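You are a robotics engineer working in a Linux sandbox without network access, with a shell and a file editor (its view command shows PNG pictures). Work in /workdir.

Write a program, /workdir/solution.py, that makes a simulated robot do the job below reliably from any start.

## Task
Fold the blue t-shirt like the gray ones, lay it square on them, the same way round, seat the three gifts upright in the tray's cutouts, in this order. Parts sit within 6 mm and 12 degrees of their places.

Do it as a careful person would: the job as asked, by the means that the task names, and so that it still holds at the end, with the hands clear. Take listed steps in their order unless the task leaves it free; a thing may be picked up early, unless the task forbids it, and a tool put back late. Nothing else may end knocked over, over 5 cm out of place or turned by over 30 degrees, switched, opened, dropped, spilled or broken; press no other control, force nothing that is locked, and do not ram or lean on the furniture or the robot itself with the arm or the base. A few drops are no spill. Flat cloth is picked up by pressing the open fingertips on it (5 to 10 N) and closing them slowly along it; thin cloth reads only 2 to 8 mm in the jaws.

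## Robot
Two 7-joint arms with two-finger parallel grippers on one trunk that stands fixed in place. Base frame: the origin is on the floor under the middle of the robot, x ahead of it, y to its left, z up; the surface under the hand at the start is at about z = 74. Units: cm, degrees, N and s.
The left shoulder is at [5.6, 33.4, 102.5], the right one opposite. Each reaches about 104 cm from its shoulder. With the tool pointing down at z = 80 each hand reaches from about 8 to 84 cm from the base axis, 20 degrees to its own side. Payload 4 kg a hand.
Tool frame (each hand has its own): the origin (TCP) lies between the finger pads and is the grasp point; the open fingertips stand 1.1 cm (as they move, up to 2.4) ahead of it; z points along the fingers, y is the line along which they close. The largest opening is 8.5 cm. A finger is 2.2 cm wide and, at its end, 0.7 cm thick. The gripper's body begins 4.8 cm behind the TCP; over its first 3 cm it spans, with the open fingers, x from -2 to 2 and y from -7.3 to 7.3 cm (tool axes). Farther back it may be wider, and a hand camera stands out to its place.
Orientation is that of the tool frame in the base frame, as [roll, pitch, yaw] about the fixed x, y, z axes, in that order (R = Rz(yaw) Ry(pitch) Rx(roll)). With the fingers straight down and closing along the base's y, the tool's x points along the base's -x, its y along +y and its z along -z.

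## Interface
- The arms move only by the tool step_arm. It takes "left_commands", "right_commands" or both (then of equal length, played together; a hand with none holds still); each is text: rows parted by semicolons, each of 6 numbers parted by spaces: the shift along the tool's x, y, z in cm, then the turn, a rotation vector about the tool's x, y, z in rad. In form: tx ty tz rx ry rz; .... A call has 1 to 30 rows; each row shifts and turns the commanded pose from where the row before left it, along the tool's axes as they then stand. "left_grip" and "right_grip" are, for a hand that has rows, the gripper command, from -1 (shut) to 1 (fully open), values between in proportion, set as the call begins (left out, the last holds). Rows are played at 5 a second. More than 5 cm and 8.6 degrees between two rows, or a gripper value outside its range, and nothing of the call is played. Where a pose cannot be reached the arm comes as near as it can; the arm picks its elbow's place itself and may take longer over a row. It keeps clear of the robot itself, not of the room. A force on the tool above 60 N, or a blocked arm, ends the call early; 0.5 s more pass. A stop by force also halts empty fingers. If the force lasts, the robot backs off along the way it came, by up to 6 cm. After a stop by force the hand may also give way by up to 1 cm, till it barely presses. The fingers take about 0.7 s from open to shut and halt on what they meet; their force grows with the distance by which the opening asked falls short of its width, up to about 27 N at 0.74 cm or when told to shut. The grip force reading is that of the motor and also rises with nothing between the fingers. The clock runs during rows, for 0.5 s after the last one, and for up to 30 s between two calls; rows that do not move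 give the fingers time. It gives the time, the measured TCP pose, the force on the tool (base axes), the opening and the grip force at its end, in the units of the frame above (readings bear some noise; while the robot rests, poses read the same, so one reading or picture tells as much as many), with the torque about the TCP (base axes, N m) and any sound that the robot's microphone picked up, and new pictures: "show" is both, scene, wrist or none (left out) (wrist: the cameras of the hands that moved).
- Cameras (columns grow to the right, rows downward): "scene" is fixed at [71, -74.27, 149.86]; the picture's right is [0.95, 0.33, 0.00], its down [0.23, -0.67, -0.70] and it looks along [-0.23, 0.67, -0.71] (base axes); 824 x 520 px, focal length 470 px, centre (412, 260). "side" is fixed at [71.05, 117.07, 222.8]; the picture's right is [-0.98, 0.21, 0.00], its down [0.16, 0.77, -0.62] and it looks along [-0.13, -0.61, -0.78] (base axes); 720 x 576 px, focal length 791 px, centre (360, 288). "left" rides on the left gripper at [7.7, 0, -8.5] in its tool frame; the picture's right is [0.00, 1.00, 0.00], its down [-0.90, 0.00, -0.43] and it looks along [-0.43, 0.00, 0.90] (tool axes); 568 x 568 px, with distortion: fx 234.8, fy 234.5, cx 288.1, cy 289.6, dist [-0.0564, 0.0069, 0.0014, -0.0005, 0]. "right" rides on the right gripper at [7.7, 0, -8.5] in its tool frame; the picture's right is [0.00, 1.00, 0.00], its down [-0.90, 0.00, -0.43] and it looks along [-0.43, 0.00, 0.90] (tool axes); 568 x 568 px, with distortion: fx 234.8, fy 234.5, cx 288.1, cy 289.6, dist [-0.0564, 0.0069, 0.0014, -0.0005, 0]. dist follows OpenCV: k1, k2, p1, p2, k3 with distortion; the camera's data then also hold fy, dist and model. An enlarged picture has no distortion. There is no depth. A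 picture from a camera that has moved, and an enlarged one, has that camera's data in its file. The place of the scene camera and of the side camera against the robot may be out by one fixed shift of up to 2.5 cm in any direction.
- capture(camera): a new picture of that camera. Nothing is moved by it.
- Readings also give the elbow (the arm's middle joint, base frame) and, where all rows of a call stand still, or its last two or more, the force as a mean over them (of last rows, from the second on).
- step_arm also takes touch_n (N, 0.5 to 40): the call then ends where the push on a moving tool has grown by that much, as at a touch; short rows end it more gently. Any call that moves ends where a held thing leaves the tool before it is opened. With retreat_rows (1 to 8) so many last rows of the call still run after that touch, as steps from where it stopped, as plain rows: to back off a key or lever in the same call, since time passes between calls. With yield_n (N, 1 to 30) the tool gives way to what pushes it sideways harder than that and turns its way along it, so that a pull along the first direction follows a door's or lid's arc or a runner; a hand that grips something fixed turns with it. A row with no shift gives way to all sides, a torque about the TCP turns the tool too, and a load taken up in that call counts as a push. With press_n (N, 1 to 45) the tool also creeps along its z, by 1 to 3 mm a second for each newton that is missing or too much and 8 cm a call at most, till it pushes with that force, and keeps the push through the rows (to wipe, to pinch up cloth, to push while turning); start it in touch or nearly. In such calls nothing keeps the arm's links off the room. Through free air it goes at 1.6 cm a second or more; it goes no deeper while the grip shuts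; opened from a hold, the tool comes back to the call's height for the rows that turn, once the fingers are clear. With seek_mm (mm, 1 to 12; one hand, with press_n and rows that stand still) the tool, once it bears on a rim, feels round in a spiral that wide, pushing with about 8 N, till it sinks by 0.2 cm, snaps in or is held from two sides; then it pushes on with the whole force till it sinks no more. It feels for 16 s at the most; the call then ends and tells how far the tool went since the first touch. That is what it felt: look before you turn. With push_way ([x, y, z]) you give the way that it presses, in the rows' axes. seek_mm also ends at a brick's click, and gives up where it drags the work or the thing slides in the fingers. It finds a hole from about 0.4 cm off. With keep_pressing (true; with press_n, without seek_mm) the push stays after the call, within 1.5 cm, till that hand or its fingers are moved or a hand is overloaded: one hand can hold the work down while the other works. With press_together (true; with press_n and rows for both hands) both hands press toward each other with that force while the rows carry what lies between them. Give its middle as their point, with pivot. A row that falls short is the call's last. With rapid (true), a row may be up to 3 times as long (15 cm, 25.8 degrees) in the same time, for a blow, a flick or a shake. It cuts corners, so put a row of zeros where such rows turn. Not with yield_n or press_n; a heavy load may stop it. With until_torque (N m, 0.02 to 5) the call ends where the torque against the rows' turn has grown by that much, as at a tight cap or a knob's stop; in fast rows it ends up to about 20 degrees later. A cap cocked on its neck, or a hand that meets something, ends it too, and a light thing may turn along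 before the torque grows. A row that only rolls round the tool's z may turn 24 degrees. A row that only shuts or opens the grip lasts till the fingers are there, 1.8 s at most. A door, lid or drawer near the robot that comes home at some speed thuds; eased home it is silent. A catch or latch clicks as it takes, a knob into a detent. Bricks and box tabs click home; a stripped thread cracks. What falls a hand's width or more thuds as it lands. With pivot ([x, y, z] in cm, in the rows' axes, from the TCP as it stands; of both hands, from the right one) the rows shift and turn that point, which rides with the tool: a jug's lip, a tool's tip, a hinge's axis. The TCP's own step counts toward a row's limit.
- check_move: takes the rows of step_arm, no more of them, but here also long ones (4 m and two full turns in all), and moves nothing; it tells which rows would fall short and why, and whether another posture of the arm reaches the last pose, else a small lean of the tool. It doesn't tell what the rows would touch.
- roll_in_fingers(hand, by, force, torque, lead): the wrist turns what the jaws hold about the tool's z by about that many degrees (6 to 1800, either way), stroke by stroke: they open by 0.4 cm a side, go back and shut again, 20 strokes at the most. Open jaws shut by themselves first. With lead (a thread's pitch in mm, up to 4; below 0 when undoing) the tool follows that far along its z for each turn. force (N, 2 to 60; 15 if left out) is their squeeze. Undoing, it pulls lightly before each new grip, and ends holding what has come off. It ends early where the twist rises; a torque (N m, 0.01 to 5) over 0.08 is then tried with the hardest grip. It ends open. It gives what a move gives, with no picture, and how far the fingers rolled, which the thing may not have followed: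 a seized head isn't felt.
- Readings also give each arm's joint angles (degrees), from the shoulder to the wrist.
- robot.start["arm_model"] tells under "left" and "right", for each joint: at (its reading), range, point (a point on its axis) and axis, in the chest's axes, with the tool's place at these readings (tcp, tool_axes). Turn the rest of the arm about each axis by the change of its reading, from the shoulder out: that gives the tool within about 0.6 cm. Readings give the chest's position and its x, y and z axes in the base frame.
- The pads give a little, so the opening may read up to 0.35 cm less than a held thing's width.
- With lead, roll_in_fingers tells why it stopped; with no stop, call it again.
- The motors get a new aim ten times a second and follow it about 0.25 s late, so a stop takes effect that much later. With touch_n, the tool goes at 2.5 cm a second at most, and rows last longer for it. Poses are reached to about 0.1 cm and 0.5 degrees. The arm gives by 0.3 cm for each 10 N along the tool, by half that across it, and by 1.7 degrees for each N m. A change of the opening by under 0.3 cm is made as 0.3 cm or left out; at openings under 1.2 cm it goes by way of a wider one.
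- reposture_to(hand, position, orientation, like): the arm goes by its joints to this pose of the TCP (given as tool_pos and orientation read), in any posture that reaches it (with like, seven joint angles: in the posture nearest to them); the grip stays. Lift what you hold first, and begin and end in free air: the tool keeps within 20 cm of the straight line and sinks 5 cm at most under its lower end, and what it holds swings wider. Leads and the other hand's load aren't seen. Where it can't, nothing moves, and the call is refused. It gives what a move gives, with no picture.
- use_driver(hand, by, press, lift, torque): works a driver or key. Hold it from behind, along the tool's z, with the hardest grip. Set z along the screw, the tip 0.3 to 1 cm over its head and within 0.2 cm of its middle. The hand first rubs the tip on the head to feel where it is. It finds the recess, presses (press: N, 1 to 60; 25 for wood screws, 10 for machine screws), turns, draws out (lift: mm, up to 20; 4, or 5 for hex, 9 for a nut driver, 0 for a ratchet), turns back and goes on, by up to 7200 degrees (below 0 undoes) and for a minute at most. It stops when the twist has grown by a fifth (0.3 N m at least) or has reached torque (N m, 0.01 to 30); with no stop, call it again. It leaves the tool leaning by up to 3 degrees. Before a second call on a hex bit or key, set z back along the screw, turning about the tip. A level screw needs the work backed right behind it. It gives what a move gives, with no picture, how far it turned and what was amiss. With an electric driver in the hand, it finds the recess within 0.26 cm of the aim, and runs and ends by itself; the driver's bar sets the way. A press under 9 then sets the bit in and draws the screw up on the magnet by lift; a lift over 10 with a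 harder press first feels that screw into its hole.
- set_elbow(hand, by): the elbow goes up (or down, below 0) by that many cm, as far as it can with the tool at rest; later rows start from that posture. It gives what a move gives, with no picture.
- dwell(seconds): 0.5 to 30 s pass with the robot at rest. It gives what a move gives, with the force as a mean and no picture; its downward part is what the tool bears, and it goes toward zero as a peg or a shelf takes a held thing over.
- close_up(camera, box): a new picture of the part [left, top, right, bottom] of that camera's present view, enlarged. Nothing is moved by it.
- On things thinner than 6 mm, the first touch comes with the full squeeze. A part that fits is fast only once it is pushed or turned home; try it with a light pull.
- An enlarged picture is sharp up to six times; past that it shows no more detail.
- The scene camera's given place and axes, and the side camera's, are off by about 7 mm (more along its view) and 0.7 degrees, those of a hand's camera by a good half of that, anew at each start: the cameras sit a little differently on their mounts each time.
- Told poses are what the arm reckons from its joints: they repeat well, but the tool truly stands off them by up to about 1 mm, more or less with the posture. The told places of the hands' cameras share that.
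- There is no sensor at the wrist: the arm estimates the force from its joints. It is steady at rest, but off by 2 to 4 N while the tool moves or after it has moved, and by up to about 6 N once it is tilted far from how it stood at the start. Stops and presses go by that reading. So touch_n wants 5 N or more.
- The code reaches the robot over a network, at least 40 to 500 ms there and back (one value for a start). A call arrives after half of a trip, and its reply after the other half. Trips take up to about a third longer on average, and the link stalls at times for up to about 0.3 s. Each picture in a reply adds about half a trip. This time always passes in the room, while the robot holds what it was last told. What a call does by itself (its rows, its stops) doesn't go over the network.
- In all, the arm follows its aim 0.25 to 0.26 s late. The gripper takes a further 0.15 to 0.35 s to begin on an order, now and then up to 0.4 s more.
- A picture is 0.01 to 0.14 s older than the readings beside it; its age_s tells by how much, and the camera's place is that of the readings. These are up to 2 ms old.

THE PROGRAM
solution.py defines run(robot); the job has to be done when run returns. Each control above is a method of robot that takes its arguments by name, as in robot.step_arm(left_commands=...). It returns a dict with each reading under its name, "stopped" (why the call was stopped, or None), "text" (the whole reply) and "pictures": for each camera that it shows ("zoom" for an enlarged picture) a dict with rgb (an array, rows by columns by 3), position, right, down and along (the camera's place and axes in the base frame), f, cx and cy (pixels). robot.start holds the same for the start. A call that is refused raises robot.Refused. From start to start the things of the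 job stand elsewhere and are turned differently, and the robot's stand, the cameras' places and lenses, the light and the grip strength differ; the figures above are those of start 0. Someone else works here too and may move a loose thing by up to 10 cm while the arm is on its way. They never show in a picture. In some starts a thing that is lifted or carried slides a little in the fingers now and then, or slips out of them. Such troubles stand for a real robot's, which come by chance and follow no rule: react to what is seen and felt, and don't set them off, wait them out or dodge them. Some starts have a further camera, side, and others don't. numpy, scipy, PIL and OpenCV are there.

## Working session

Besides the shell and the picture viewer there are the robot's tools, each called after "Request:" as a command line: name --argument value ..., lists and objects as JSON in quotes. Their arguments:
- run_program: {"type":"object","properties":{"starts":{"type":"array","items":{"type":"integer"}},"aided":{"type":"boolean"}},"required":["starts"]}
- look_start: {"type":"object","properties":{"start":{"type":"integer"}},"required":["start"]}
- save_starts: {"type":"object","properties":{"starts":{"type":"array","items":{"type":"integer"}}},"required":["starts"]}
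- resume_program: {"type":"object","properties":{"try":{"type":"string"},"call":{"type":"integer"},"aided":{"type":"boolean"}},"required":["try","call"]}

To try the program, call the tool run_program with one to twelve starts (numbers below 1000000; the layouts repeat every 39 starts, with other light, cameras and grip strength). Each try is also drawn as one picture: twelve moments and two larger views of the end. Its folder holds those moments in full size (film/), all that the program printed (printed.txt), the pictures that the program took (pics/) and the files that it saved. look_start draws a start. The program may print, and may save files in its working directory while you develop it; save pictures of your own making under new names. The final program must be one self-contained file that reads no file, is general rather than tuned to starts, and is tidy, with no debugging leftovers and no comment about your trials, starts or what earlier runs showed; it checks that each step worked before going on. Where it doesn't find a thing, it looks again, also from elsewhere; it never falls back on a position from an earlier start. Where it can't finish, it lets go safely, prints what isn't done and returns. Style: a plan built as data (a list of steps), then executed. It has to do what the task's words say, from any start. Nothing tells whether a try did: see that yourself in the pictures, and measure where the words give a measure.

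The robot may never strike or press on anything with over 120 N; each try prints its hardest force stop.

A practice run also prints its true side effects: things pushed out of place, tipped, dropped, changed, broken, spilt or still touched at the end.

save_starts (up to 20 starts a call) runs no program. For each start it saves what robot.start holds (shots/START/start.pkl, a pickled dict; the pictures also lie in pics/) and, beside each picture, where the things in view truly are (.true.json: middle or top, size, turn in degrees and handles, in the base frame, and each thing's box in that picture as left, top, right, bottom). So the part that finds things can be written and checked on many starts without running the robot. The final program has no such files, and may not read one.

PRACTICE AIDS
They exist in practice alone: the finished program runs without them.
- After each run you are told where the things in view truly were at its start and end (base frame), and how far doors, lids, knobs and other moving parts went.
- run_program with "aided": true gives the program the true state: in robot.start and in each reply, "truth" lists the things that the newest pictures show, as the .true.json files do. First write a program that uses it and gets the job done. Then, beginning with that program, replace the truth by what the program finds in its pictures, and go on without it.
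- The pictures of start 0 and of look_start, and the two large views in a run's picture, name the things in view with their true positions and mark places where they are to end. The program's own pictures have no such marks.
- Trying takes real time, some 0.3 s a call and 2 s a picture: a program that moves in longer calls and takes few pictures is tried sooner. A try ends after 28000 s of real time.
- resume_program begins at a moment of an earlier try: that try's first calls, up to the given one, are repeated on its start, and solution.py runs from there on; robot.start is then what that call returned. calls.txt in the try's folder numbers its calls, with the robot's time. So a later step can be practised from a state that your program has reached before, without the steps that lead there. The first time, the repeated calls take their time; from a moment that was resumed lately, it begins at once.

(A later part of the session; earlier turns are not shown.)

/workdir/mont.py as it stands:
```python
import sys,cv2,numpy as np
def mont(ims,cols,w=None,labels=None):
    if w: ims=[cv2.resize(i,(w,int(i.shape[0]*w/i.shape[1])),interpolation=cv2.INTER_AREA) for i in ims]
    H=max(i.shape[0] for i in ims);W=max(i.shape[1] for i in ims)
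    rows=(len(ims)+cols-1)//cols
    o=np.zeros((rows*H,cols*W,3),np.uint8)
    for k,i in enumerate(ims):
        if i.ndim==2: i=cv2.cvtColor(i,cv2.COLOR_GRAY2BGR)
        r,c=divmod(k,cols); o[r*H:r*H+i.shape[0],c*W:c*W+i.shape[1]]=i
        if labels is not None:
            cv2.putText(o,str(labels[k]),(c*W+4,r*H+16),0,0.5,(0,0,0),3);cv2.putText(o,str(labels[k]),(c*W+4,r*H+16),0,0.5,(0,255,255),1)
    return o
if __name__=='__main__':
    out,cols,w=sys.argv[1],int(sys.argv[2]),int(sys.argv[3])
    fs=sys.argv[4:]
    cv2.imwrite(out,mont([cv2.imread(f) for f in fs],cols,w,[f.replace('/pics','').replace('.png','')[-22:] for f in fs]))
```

Request:
run_program --starts '[1,10,23,0,11,3]' --aided true

```text
start 1: the program ran to its end; ended at 276 s after 102 calls; force stops 0; side effects: none; picture: runs/010_start1/film.png
truly, at the start (base frame, cm): blue t-shirt middle [51.7, -0.9, 77.2], its own corners (two of the hem, then the upper outer ends) [[59.6, -0.4, 74.1], [52.4, -1.3, 74.1], [46.8, 8.9, 74.1], [57.2, -8.6, 74.1]], the middle of its top edge [43.3, 1.3, 74.5], 20% lying open; gift tray middle [53.5, -43.0, 74.9], turned -105.0 degrees; soap tin middle [58.0, 31.9, 76.5], turned -171.0 degrees; coin purse middle [56.0, 22.4, 75.8], turned -3.0 degrees; suede brush middle [52.2, 47.4, 75.5], turned 76.0 degrees; folded gray t-shirt middle [48.3, -41.8, 77.5], turned -104.0 degrees; gift board middle [59.3, 33.8, 74.6], turned -93.0 degrees; folded gray t-shirt middle [48.7, -42.3, 75.4], turned -105.0 degrees
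truly, at the end (base frame, cm): blue t-shirt middle [44.5, -41.0, 80.2], its own corners (two of the hem, then the upper outer ends) [[53.1, -39.6, 78.7], [44.9, -52.0, 79.8], [49.9, -40.6, 80.8], [44.7, -40.0, 79.8]], the middle of its top edge [55.7, -46.0, 78.7], 28% lying open; gift tray middle [53.5, -43.0, 74.9], turned -105.0 degrees; soap tin middle [58.0, 31.9, 76.5], turned -171.0 degrees; coin purse middle [56.0, 22.4, 75.8], turned -3.0 degrees; suede brush middle [52.2, 47.4, 75.5], turned 76.0 degrees; folded gray t-shirt middle [48.3, -41.8, 77.5], turned -104.0 degrees; gift board middle [59.3, 33.8, 74.6], turned -93.0 degrees; folded gray t-shirt middle [48.7, -42.3, 75.4], turned -105.0 degrees

start 10: the program ran to its end; ended at 351 s after 130 calls; force stops 0; side effects: none; picture: runs/010_start10/film.png
truly, at the start (base frame, cm): blue t-shirt middle [58.1, -53.6, 77.2], its own corners (two of the hem, then the upper outer ends) [[66.0, -53.0, 74.1], [58.8, -54.0, 74.1], [53.0, -43.9, 74.1], [63.8, -61.2, 74.1]], the middle of its top edge [49.7, -51.5, 74.5], 21% lying open; gift tray middle [46.5, -24.8, 74.9], turned -79.0 degrees; soap tin middle [41.2, 48.1, 76.0], turned 129.0 degrees; coin purse middle [59.2, 35.7, 75.9], turned -44.0 degrees; suede brush middle [65.5, 49.0, 75.5], turned 177.0 degrees; folded gray t-shirt middle [41.2, -25.9, 77.5], turned -79.0 degrees; folded gray t-shirt middle [41.9, -25.2, 75.4], turned -79.0 degrees; gift board middle [52.9, 46.6, 74.6], turned -84.0 degrees
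truly, at the end (base frame, cm): blue t-shirt middle [51.4, 11.9, 74.5], its own corners (two of the hem, then the upper outer ends) [[72.9, 28.9, 74.8], [73.3, -1.3, 75.6], [46.0, -7.9, 74.1], [42.2, 32.4, 74.8]], the middle of its top edge [31.4, 11.1, 74.2], 92% lying open; gift tray middle [46.5, -24.8, 74.9], turned -79.0 degrees; soap tin middle [41.2, 48.1, 76.0], turned 129.0 degrees; coin purse middle [59.2, 35.7, 75.9], turned -44.0 degrees; suede brush middle [65.5, 49.0, 75.5], turned 177.0 degrees; folded gray t-shirt middle [41.2, -25.9, 77.5], turned -79.0 degrees; folded gray t-shirt middle [41.9, -25.2, 75.4], turned -79.0 degrees

start 23: the program ran to its end; ended at 144 s after 47 calls; force stops 0; side effects: none; picture: runs/010_start23/film.png
truly, at the start (base frame, cm): blue t-shirt middle [57.3, 21.0, 77.2], its own corners (two of the hem, then the upper outer ends) [[49.4, 20.5, 74.1], [56.6, 21.4, 74.1], [62.2, 11.1, 74.1], [51.8, 28.6, 74.1]], the middle of its top edge [65.7, 18.7, 74.5], 21% lying open; gift tray middle [61.0, -13.9, 74.9], turned -68.0 degrees; soap tin middle [60.7, 63.7, 76.5], turned -117.0 degrees; coin purse middle [64.4, 43.4, 75.8], turned 26.0 degrees; suede brush middle [68.9, 58.1, 76.5], turned 96.0 degrees; folded gray t-shirt middle [56.0, -15.9, 77.5], turned -68.0 degrees; folded gray t-shirt middle [56.6, -15.9, 75.4], turned -69.0 degrees; gift board middle [63.7, 56.1, 74.6], turned -76.0 degrees
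truly, at the end (base frame, cm): blue t-shirt middle [52.9, 20.5, 74.9], its own corners (two of the hem, then the upper outer ends) [[72.8, 25.8, 78.4], [71.9, 20.7, 76.0], [43.0, 23.6, 74.8], [43.3, 22.2, 76.9]], the middle of its top edge [33.2, 18.6, 74.2], 47% lying open; gift tray middle [61.0, -13.9, 74.9], turned -68.0 degrees; soap tin middle [60.7, 63.7, 76.5], turned -117.0 degrees; coin purse middle [63.6, 43.1, 75.7], turned 22.0 degrees; suede brush middle [68.9, 58.1, 76.5], turned 96.0 degrees; folded gray t-shirt middle [56.0, -15.9, 77.5], turned -68.0 degrees; folded gray t-shirt middle [56.6, -15.9, 75.4], turned -69.0 degrees

start 0: the program ran to its end; ended at 189 s after 69 calls; force stops 0; side effects: none; picture: runs/010_start0/film.png
truly, at the start (base frame, cm): blue t-shirt middle [52.3, 5.9, 77.2], its own corners (two of the hem, then the upper outer ends) [[44.4, 5.5, 74.1], [51.6, 6.4, 74.1], [57.2, -3.9, 74.1], [46.8, 13.6, 74.1]], the middle of its top edge [60.7, 3.7, 74.5], 21% lying open; gift tray middle [63.9, -24.9, 74.9], turned 174.0 degrees; soap tin middle [59.6, 48.1, 76.5], turned -96.0 degrees; coin purse middle [60.2, 31.4, 76.3], turned -107.0 degrees; suede brush middle [59.9, 41.1, 76.5], turned 105.0 degrees; gift board middle [55.4, 39.7, 74.6], turned -89.0 degrees; folded gray t-shirt middle [64.4, -19.5, 77.5], turned 175.0 degrees; folded gray t-shirt middle [63.9, -20.1, 75.4], turned 174.0 degrees
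truly, at the end (base frame, cm): blue t-shirt middle [65.3, -18.5, 79.3], its own corners (two of the hem, then the upper outer ends) [[71.4, -20.6, 78.7], [57.9, -18.7, 78.9], [58.4, -22.3, 79.2], [74.8, -22.0, 76.0]], the middle of its top edge [63.1, -32.5, 76.3], 39% lying open; gift tray middle [64.0, -24.8, 74.9], turned 174.0 degrees; soap tin middle [59.6, 48.1, 76.5], turned -96.0 degrees; coin purse middle [60.2, 31.4, 76.3], turned -107.0 degrees; suede brush middle [59.9, 41.1, 76.5], turned 105.0 degrees; folded gray t-shirt middle [64.6, -20.0, 77.5], turned 165.0 degrees; gift board middle [55.4, 39.7, 74.6], turned -89.0 degrees; folded gray t-shirt middle [64.1, -19.7, 75.4], turned 168.0 degrees

start 11: the program ran to its end; ended at 558 s after 187 calls; force stops 0; side effects: none; picture: runs/010_start11/film.png
truly, at the start (base frame, cm): blue t-shirt middle [57.5, -63.2, 77.2], its own corners (two of the hem, then the upper outer ends) [[65.4, -62.7, 74.1], [58.2, -63.6, 74.1], [52.6, -53.4, 74.1], [63.0, -70.9, 74.1]], the middle of its top edge [49.1, -61.0, 74.5], 21% lying open; gift tray middle [45.6, -34.3, 74.9], turned -90.0 degrees; soap tin middle [49.7, 36.3, 76.5], turned 162.0 degrees; coin purse middle [42.8, 27.2, 76.3], turned 92.0 degrees; suede brush middle [44.1, 44.4, 76.5], turned -84.0 degrees; folded gray t-shirt middle [40.3, -34.4, 77.5], turned -89.0 degrees; folded gray t-shirt middle [40.9, -34.4, 75.4], turned -90.0 degrees
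truly, at the end (base frame, cm): blue t-shirt middle [56.5, 3.0, 74.5], its own corners (two of the hem, then the upper outer ends) [[69.5, 23.4, 76.1], [44.6, 26.2, 75.2], [32.0, -3.6, 74.1], [71.1, -9.0, 77.8]], the middle of its top edge [54.3, -16.0, 74.2], 89% lying open; gift tray middle [45.6, -34.3, 74.9], turned -90.0 degrees; soap tin middle [50.2, 38.5, 76.5], turned 157.0 degrees; coin purse middle [41.7, 28.0, 76.0], turned -73.0 degrees; suede brush middle [45.2, 47.0, 76.5], turned -89.0 degrees; gift board middle [51.4, 38.2, 74.6], turned -92.0 degrees; folded gray t-shirt middle [40.3, -34.4, 77.5], turned -89.0 degrees; folded gray t-shirt middle [40.9, -34.4, 75.4], turned -90.0 degrees

start 3: the program ran to its end; ended at 133 s after 48 calls; force stops 0; side effects: none; picture: runs/010_start3/film.png
truly, at the start (base frame, cm): blue t-shirt middle [47.3, 10.9, 77.2], its own corners (two of the hem, then the upper outer ends) [[39.4, 10.5, 74.1], [46.6, 11.4, 74.1], [52.2, 1.1, 74.1], [41.8, 18.6, 74.1]], the middle of its top edge [55.7, 8.7, 74.5], 21% lying open; gift tray middle [44.2, -26.7, 74.9], turned -107.0 degrees; soap tin middle [63.6, 42.4, 76.0], turned 109.0 degrees; coin purse middle [53.9, 34.9, 75.8], turned 91.0 degrees; suede brush middle [43.9, 49.5, 76.5], turned 24.0 degrees; gift board middle [52.0, 45.9, 74.6], turned -88.0 degrees; folded gray t-shirt middle [39.1, -25.2, 77.5], turned -107.0 degrees; folded gray t-shirt middle [39.5, -25.5, 75.4], turned -108.0 degrees
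truly, at the end (base frame, cm): blue t-shirt middle [52.2, 12.8, 74.9], its own corners (two of the hem, then the upper outer ends) [[73.0, 21.7, 75.2], [73.3, 15.3, 76.5], [46.0, 10.7, 74.7], [43.3, 13.3, 75.5]], the middle of its top edge [32.2, 10.0, 74.2], 49% lying open; gift tray middle [44.2, -26.7, 74.9], turned -107.0 degrees; soap tin middle [63.6, 42.4, 76.0], turned 109.0 degrees; coin purse middle [53.9, 34.8, 75.8], turned 92.0 degrees; suede brush middle [43.9, 49.5, 76.5], turned 24.0 degrees; folded gray t-shirt middle [39.1, -25.2, 77.5], turned -107.0 degrees; folded gray t-shirt middle [39.5, -25.5, 75.4], turned -108.0 degrees
```

```bash
cd /workdir && cat > looks.py <<'EOF'
import sys,glob,cv2
from mont import mont
def sheet(runs,out,cols=8,w=240,first=0):
    ims=[];lab=[]
    for r in runs:
        fs=sorted(glob.glob(f'{r}/look*.png'))[first:]
        for f in fs: ims.append(cv2.imread(f)); lab.append(r.split('start')[1]+' '+f.split('look')[1][:-4][:14])
    cv2.imwrite(out,mont(ims,cols,w,lab))
if __name__=='__main__': sheet([f'runs/{sys.argv[2]}_start{s}' for s in sys.argv[3:]],f'v/{sys.argv[1]}.png')
EOF
python3 looks.py a 010 1 0 3 23; python3 looks.py b 010 10 11
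for s in 1 0 3 23 10 11; do echo == $s; grep -v "^#\|^    [lr] \|^  File\|^    [a-zA-Z~^]\|^LOOK\|^Traceback\|stops so far: [0-9]*$" runs/010_start$s/log.txt | grep -v "force on the tool changed" | cut -c1-170; done
```

```text
== 1
variant {'side_height': 0.55} wall 6223.464628696442
work Frame(origin=array([28.5,  1. ]), angle=-5) tray Frame(origin=array([ 53., -43.]), angle=-15)
>> shake_out
FIT [38.2  1.2] -7.0 miss 5.53 u 0.5 32.4 v [(-15.3, 16.7), (-15.7, 16.4), (-15.7, 15.9), (-20.8, 21.7)]
>> lay_flat
FIT [ 71.7 -11.7] 175.9 miss 6.49 u -0.1 31.1 v [(-21.6, 14.9), (-15.3, 14.7), (-15.4, 15.7), (-15.5, 15.4)]
>> lay_flat
FIT [30.1  3.7] -9.0 miss 0.84 u -0.4 43.1 v [(-15.7, 14.7), (-22.5, 22.3), (-15.8, 15.7), (-15.9, 15.8), (-15.8, 15.9)]
>> lay_sideways
FIT [48.1 13.1] -87.7 miss 4.98 u -0.1 30.0 v [(-19.9, 21.7), (-13.8, 16.1), (-15.8, 15.7), (-15.0, 15.5)]
>> lay_flat
FIT [31.5  1.4] -6.3 miss 1.26 u -0.3 41.3 v [(-16.8, 15.9), (-23.3, 20.9), (-15.7, 16.0), (-15.7, 16.1), (-15.7, 15.9)]
>> fold_side
FIT [31.9  1.4] -6.8 miss 1.3 u -0.1 40.7 v [(-8.9, 16.1), (-9.2, 20.8), (-9.3, 15.9), (-9.5, 15.8), (-9.5, 15.6)]
>> fold_side
FIT [33.   1.4] -9.3 miss 1.17 u -0.3 41.0 v [(-8.8, 9.4), (-8.9, 8.7), (-8.8, 8.8), (-8.3, 9.0), (-7.8, 9.1)]
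>> fold_hem_up
FIT [32.   1.8] -7.3 miss 1.77 u 1.3 22.7 v [(-9.8, 9.7), (-9.4, 9.3), (-9.2, 9.1)]
pile Frame(origin=array([ 48.02284876, -41.81513092]), angle=-15)
>> stack_shirt
FIT [ 56.5 -46.4] 159.0 miss 0.86 u 0.2 22.6 v [(-8.8, 9.3), (-10.2, 9.5), (-8.8, 9.2)]
ON PILE u -13.586777242014582 9.722230875601785 v -10.901873708211996 9.440393095380305
wall 7508.97514462471
== 0
variant {'inset': 1.0, 'opening': 4} wall 6223.087534427643
work Frame(origin=array([28.5, 11. ]), angle=0) tray Frame(origin=array([ 64., -25.]), angle=-96)
>> shake_out
FIT [72.3 12.6] -172.4 miss 6.15 u -0.7 33.6 v [(-19.8, 23.8), (-15.5, 16.0), (-15.9, 16.1), (-16.0, 15.8)]
>> lay_flat
FIT [32.9 10.5] -1.6 miss 1.49 u -0.4 43.1 v [(-15.6, 16.4), (-18.5, 22.6), (-15.5, 15.8), (-15.7, 15.8), (-16.0, 15.5)]
>> fold_side
FIT [33.5  9.4] 1.8 miss 1.56 u -0.1 42.9 v [(-9.3, 15.8), (-9.1, 23.0), (-9.2, 15.3), (-8.3, 14.7), (-8.9, 14.0)]
>> fold_side
FIT [33.7  9.9] 1.7 miss 1.19 u -0.2 42.8 v [(-9.8, 9.6), (-9.5, 9.5), (-9.7, 9.5), (-8.7, 9.1), (-9.0, 8.0)]
>> fold_hem_up
FIT [33.9 10.1] -1.1 miss 0.98 u 0.1 22.9 v [(-9.8, 9.7), (-9.7, 10.1), (-9.8, 10.2)]
pile Frame(origin=array([ 64.74528172, -20.10755281]), angle=-96)
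>> stack_shirt
FIT [ 63.  -32.1] 84.1 miss 4.79 u -0.8 24.8 v [(-13.2, 9.6), (-14.2, 9.8), (-12.1, 9.6)]
ON PILE u -12.733646937838351 12.922275286425537 v -10.472590643284834 13.757901798616896
wall 7124.956160783768
== 3
variant {'side_height': 0.4} wall 6223.285793304443
work Frame(origin=array([29., 12.]), angle=5) tray Frame(origin=array([ 44., -26.]), angle=-18)
>> shake_out
FIT [72.4 17.5] -167.2 miss 5.21 u -0.6 33.7 v [(-18.5, 22.0), (-15.5, 16.2), (-15.7, 15.9), (-16.0, 15.8)]
>> lay_flat
FIT [31.4 10.7] 9.2 miss 1.67 u -0.5 43.1 v [(-15.0, 15.3), (-20.2, 20.3), (-15.7, 15.6), (-15.5, 15.6), (-15.3, 15.3)]
>> fold_side
FIT [31.7 10.6] 9.1 miss 1.29 u -0.4 43.2 v [(-9.1, 15.5), (-9.3, 20.2), (-9.0, 15.6), (-8.9, 15.5), (-8.6, 15.0)]
>> fold_side
FIT [31.7  9.8] 11.2 miss 2.57 u -0.5 43.5 v [(-8.9, 6.7), (-9.3, 6.7), (-9.1, 7.1), (-8.9, 7.9), (-8.7, 8.8)]
EXC Traceback (most recent call last):
                                                   ~~~~~~~~~~~^^^^^^^^^^^^
                                        ~^^^^^^^^
sol.Trouble: the left fold is off by 2.6 cm

wall 6786.537848472595
== 23
variant {'side_height': 0.7, 'cross_height': 0.75, 'inset': 1.8, 'opening': 5} wall 6222.0065948963165
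work Frame(origin=array([29., 18.]), angle=5) tray Frame(origin=array([ 61.5, -14. ]), angle=21)
>> shake_out
FIT [71.6 23.7] -175.3 miss 6.03 u -0.4 29.5 v [(-17.7, 18.1), (-15.5, 15.5), (-15.7, 15.7), (-15.2, 15.5)]
>> lay_flat
FIT [32.5 19.2] 5.0 miss 1.76 u -0.2 41.0 v [(-14.5, 12.7), (-22.7, 20.3), (-15.4, 15.2), (-15.5, 15.4), (-15.4, 15.5)]
>> fold_side
FIT [32.8 19.1] 5.0 miss 1.89 u 0.1 40.7 v [(-8.8, 12.6), (-8.9, 20.3), (-9.0, 15.1), (-9.1, 15.3), (-9.1, 15.4)]
>> fold_side
FIT [33.3 19.3] 5.7 miss 2.94 u -0.4 41.0 v [(-9.1, 6.2), (-9.1, 6.5), (-9.0, 6.9), (-9.0, 7.4), (-8.9, 8.0)]
EXC Traceback (most recent call last):
                                                   ~~~~~~~~~~~^^^^^^^^^^^^
                                        ~^^^^^^^^
sol.Trouble: the left fold is off by 2.9 cm

wall 6977.0532438755035
== 10
variant {'side_height': 0.45, 'cross_height': 0.45} wall 6223.685776472092
work Frame(origin=array([28.5, 12. ]), angle=0) tray Frame(origin=array([ 46., -25.]), angle=12)
>> fetch
>> shake_out
>> shake_out
>> shake_out
>> shake_out
>> shake_out
>> shake_out
FIT [72.6  9.4] 179.8 miss 5.25 u -0.2 36.3 v [(-22.2, 15.7), (-16.3, 14.9), (-16.3, 15.5), (-15.8, 16.0)]
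>> lay_flat
FIT [31.1 11.9] 2.6 miss 1.36 u -0.2 43.1 v [(-15.8, 13.7), (-20.7, 21.1), (-15.6, 16.5), (-16.0, 16.1), (-15.9, 15.9)]
>> lay_sideways
FIT [50.1 26.8] -91.5 miss 3.84 u -0.7 30.4 v [(-15.3, 18.5), (-16.0, 19.3), (-16.1, 16.1), (-16.4, 15.9)]
>> lay_flat
FIT [30.9 10. ] 3.2 miss 1.04 u -0.4 43.7 v [(-15.3, 16.3), (-19.7, 22.6), (-16.3, 15.6), (-16.2, 15.7), (-16.0, 15.8)]
>> fold_side
    ! left hand out of reach, approached as far as the arm can: row 5 (row 5: joint 1 at its end (1 is at the shoulder); short by 3.0 cm and 1.0 degrees)
    ! left hand out of reach, approached as far as the arm can: row 1 (row 1: joint 1 at its end (1 is at the shoulder); short by 3.1 cm and 2.0 degrees)
EXC Traceback (most recent call last):
                         ~~~~~~~~~~~^^^^^^^^^^^^^
                                        ~^^^^^^^^
            {hand: opening for hand in poses})
            ^^^^^^^^^^^^^^^^^^^^^^^^^^^^^^^^^^
sol.Trouble: a move ended early: fell short

wall 7833.012671470642
== 11
variant {} wall 6222.1004383563995
work Frame(origin=array([28.5,  0. ]), angle=10) tray Frame(origin=array([ 45. , -34.5]), angle=0)
>> fetch
FIT [49.2 -7.5] 71.2 miss 4.43 u -0.3 20.4 v [(-7.4, 9.9), (-24.0, 16.4), (-12.5, 15.4)]
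>> lay_flat
FIT [ 69.7 -13.9] 109.8 miss 14.14 u -0.0 37.0 v [(-4.9, 16.3), (0.1, 13.4), (0.6, 18.0), (-6.7, 15.4)]
>> lay_flat
FIT [31.3 10.1] -17.8 miss 5.05 u -0.3 37.4 v [(-15.3, 12.1), (-19.3, 12.9), (-21.4, 15.0), (-13.9, 15.8), (-13.9, 14.8)]
>> shake_out
>> shake_out
FIT [ 53.8 -14.6] 85.3 miss 3.0 u -0.2 39.3 v [(-19.1, 14.5), (-16.8, 24.4), (-15.0, 15.3), (-15.3, 15.1), (-15.2, 15.8)]
    ! stopped in row 2 (left hand): the held thing left the tool; the commanded pose is now the measured one
spreading the shirt: a move ended early: stopped in row 2 (left hand): the held thing left the tool; the commanded pose is now the measured one
>> put_shirt_down
FIT [ 54.3 -14.2] 86.3 miss 3.09 u -0.6 38.9 v [(-18.7, 14.9), (-16.5, 24.7), (-14.8, 15.3), (-14.8, 14.8), (-15.6, 15.2)]
>> lay_flat
FIT [32.7 -1. ] 13.5 miss 3.2 u -0.2 40.0 v [(-12.5, 15.2), (-21.0, 17.5), (-16.1, 14.3), (-15.2, 15.1), (-13.9, 16.2)]
>> shake_out
>> shake_out
FIT [ 54.3 -15.2] 84.4 miss 2.74 u 0.2 38.3 v [(-18.7, 16.2), (-17.0, 24.9), (-15.5, 15.0), (-15.5, 15.0), (-15.3, 14.8)]
spreading the shirt: the left hand holds no cloth
>> put_shirt_down
FIT [ 54.5 -14.9] 85.2 miss 2.72 u 0.1 38.6 v [(-18.8, 16.2), (-17.1, 24.5), (-15.5, 14.9), (-15.3, 14.9), (-15.6, 14.7)]
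FIT [30.2  8.2] -1.7 miss 10.4 u 1.1 44.4 v [(-13.2, -4.8), (-17.9, 15.9), (-21.9, 15.8), (-22.2, 15.9), (-20.9, 15.7)]
>> lay_flat
FIT [29.8  0.7] 10.6 miss 1.45 u -0.1 42.1 v [(-16.2, 16.3), (-22.7, 19.1), (-15.6, 15.7), (-15.4, 15.3), (-15.4, 15.5)]
>> lay_sideways
FIT [ 49.4 -10.9] 99.0 miss 4.33 u -0.7 29.6 v [(-18.1, 16.8), (-19.3, 12.9), (-15.6, 15.0), (-15.9, 16.4)]
>> lay_flat
FIT [33.1  0.3] 10.0 miss 1.87 u -0.4 40.4 v [(-13.0, 16.7), (-19.4, 22.4), (-15.1, 15.5), (-15.8, 15.6), (-15.9, 15.7)]
>> lay_flat
FIT [33.  -1.5] 15.3 miss 1.88 u -0.1 42.0 v [(-14.4, 15.3), (-20.4, 20.7), (-15.1, 15.5), (-15.8, 15.5), (-15.5, 15.7)]
>> shake_out
>> shake_out
EXC Traceback (most recent call last):
sol.Trouble: the shirt does not lie flat

wall 8879.805399894714
```

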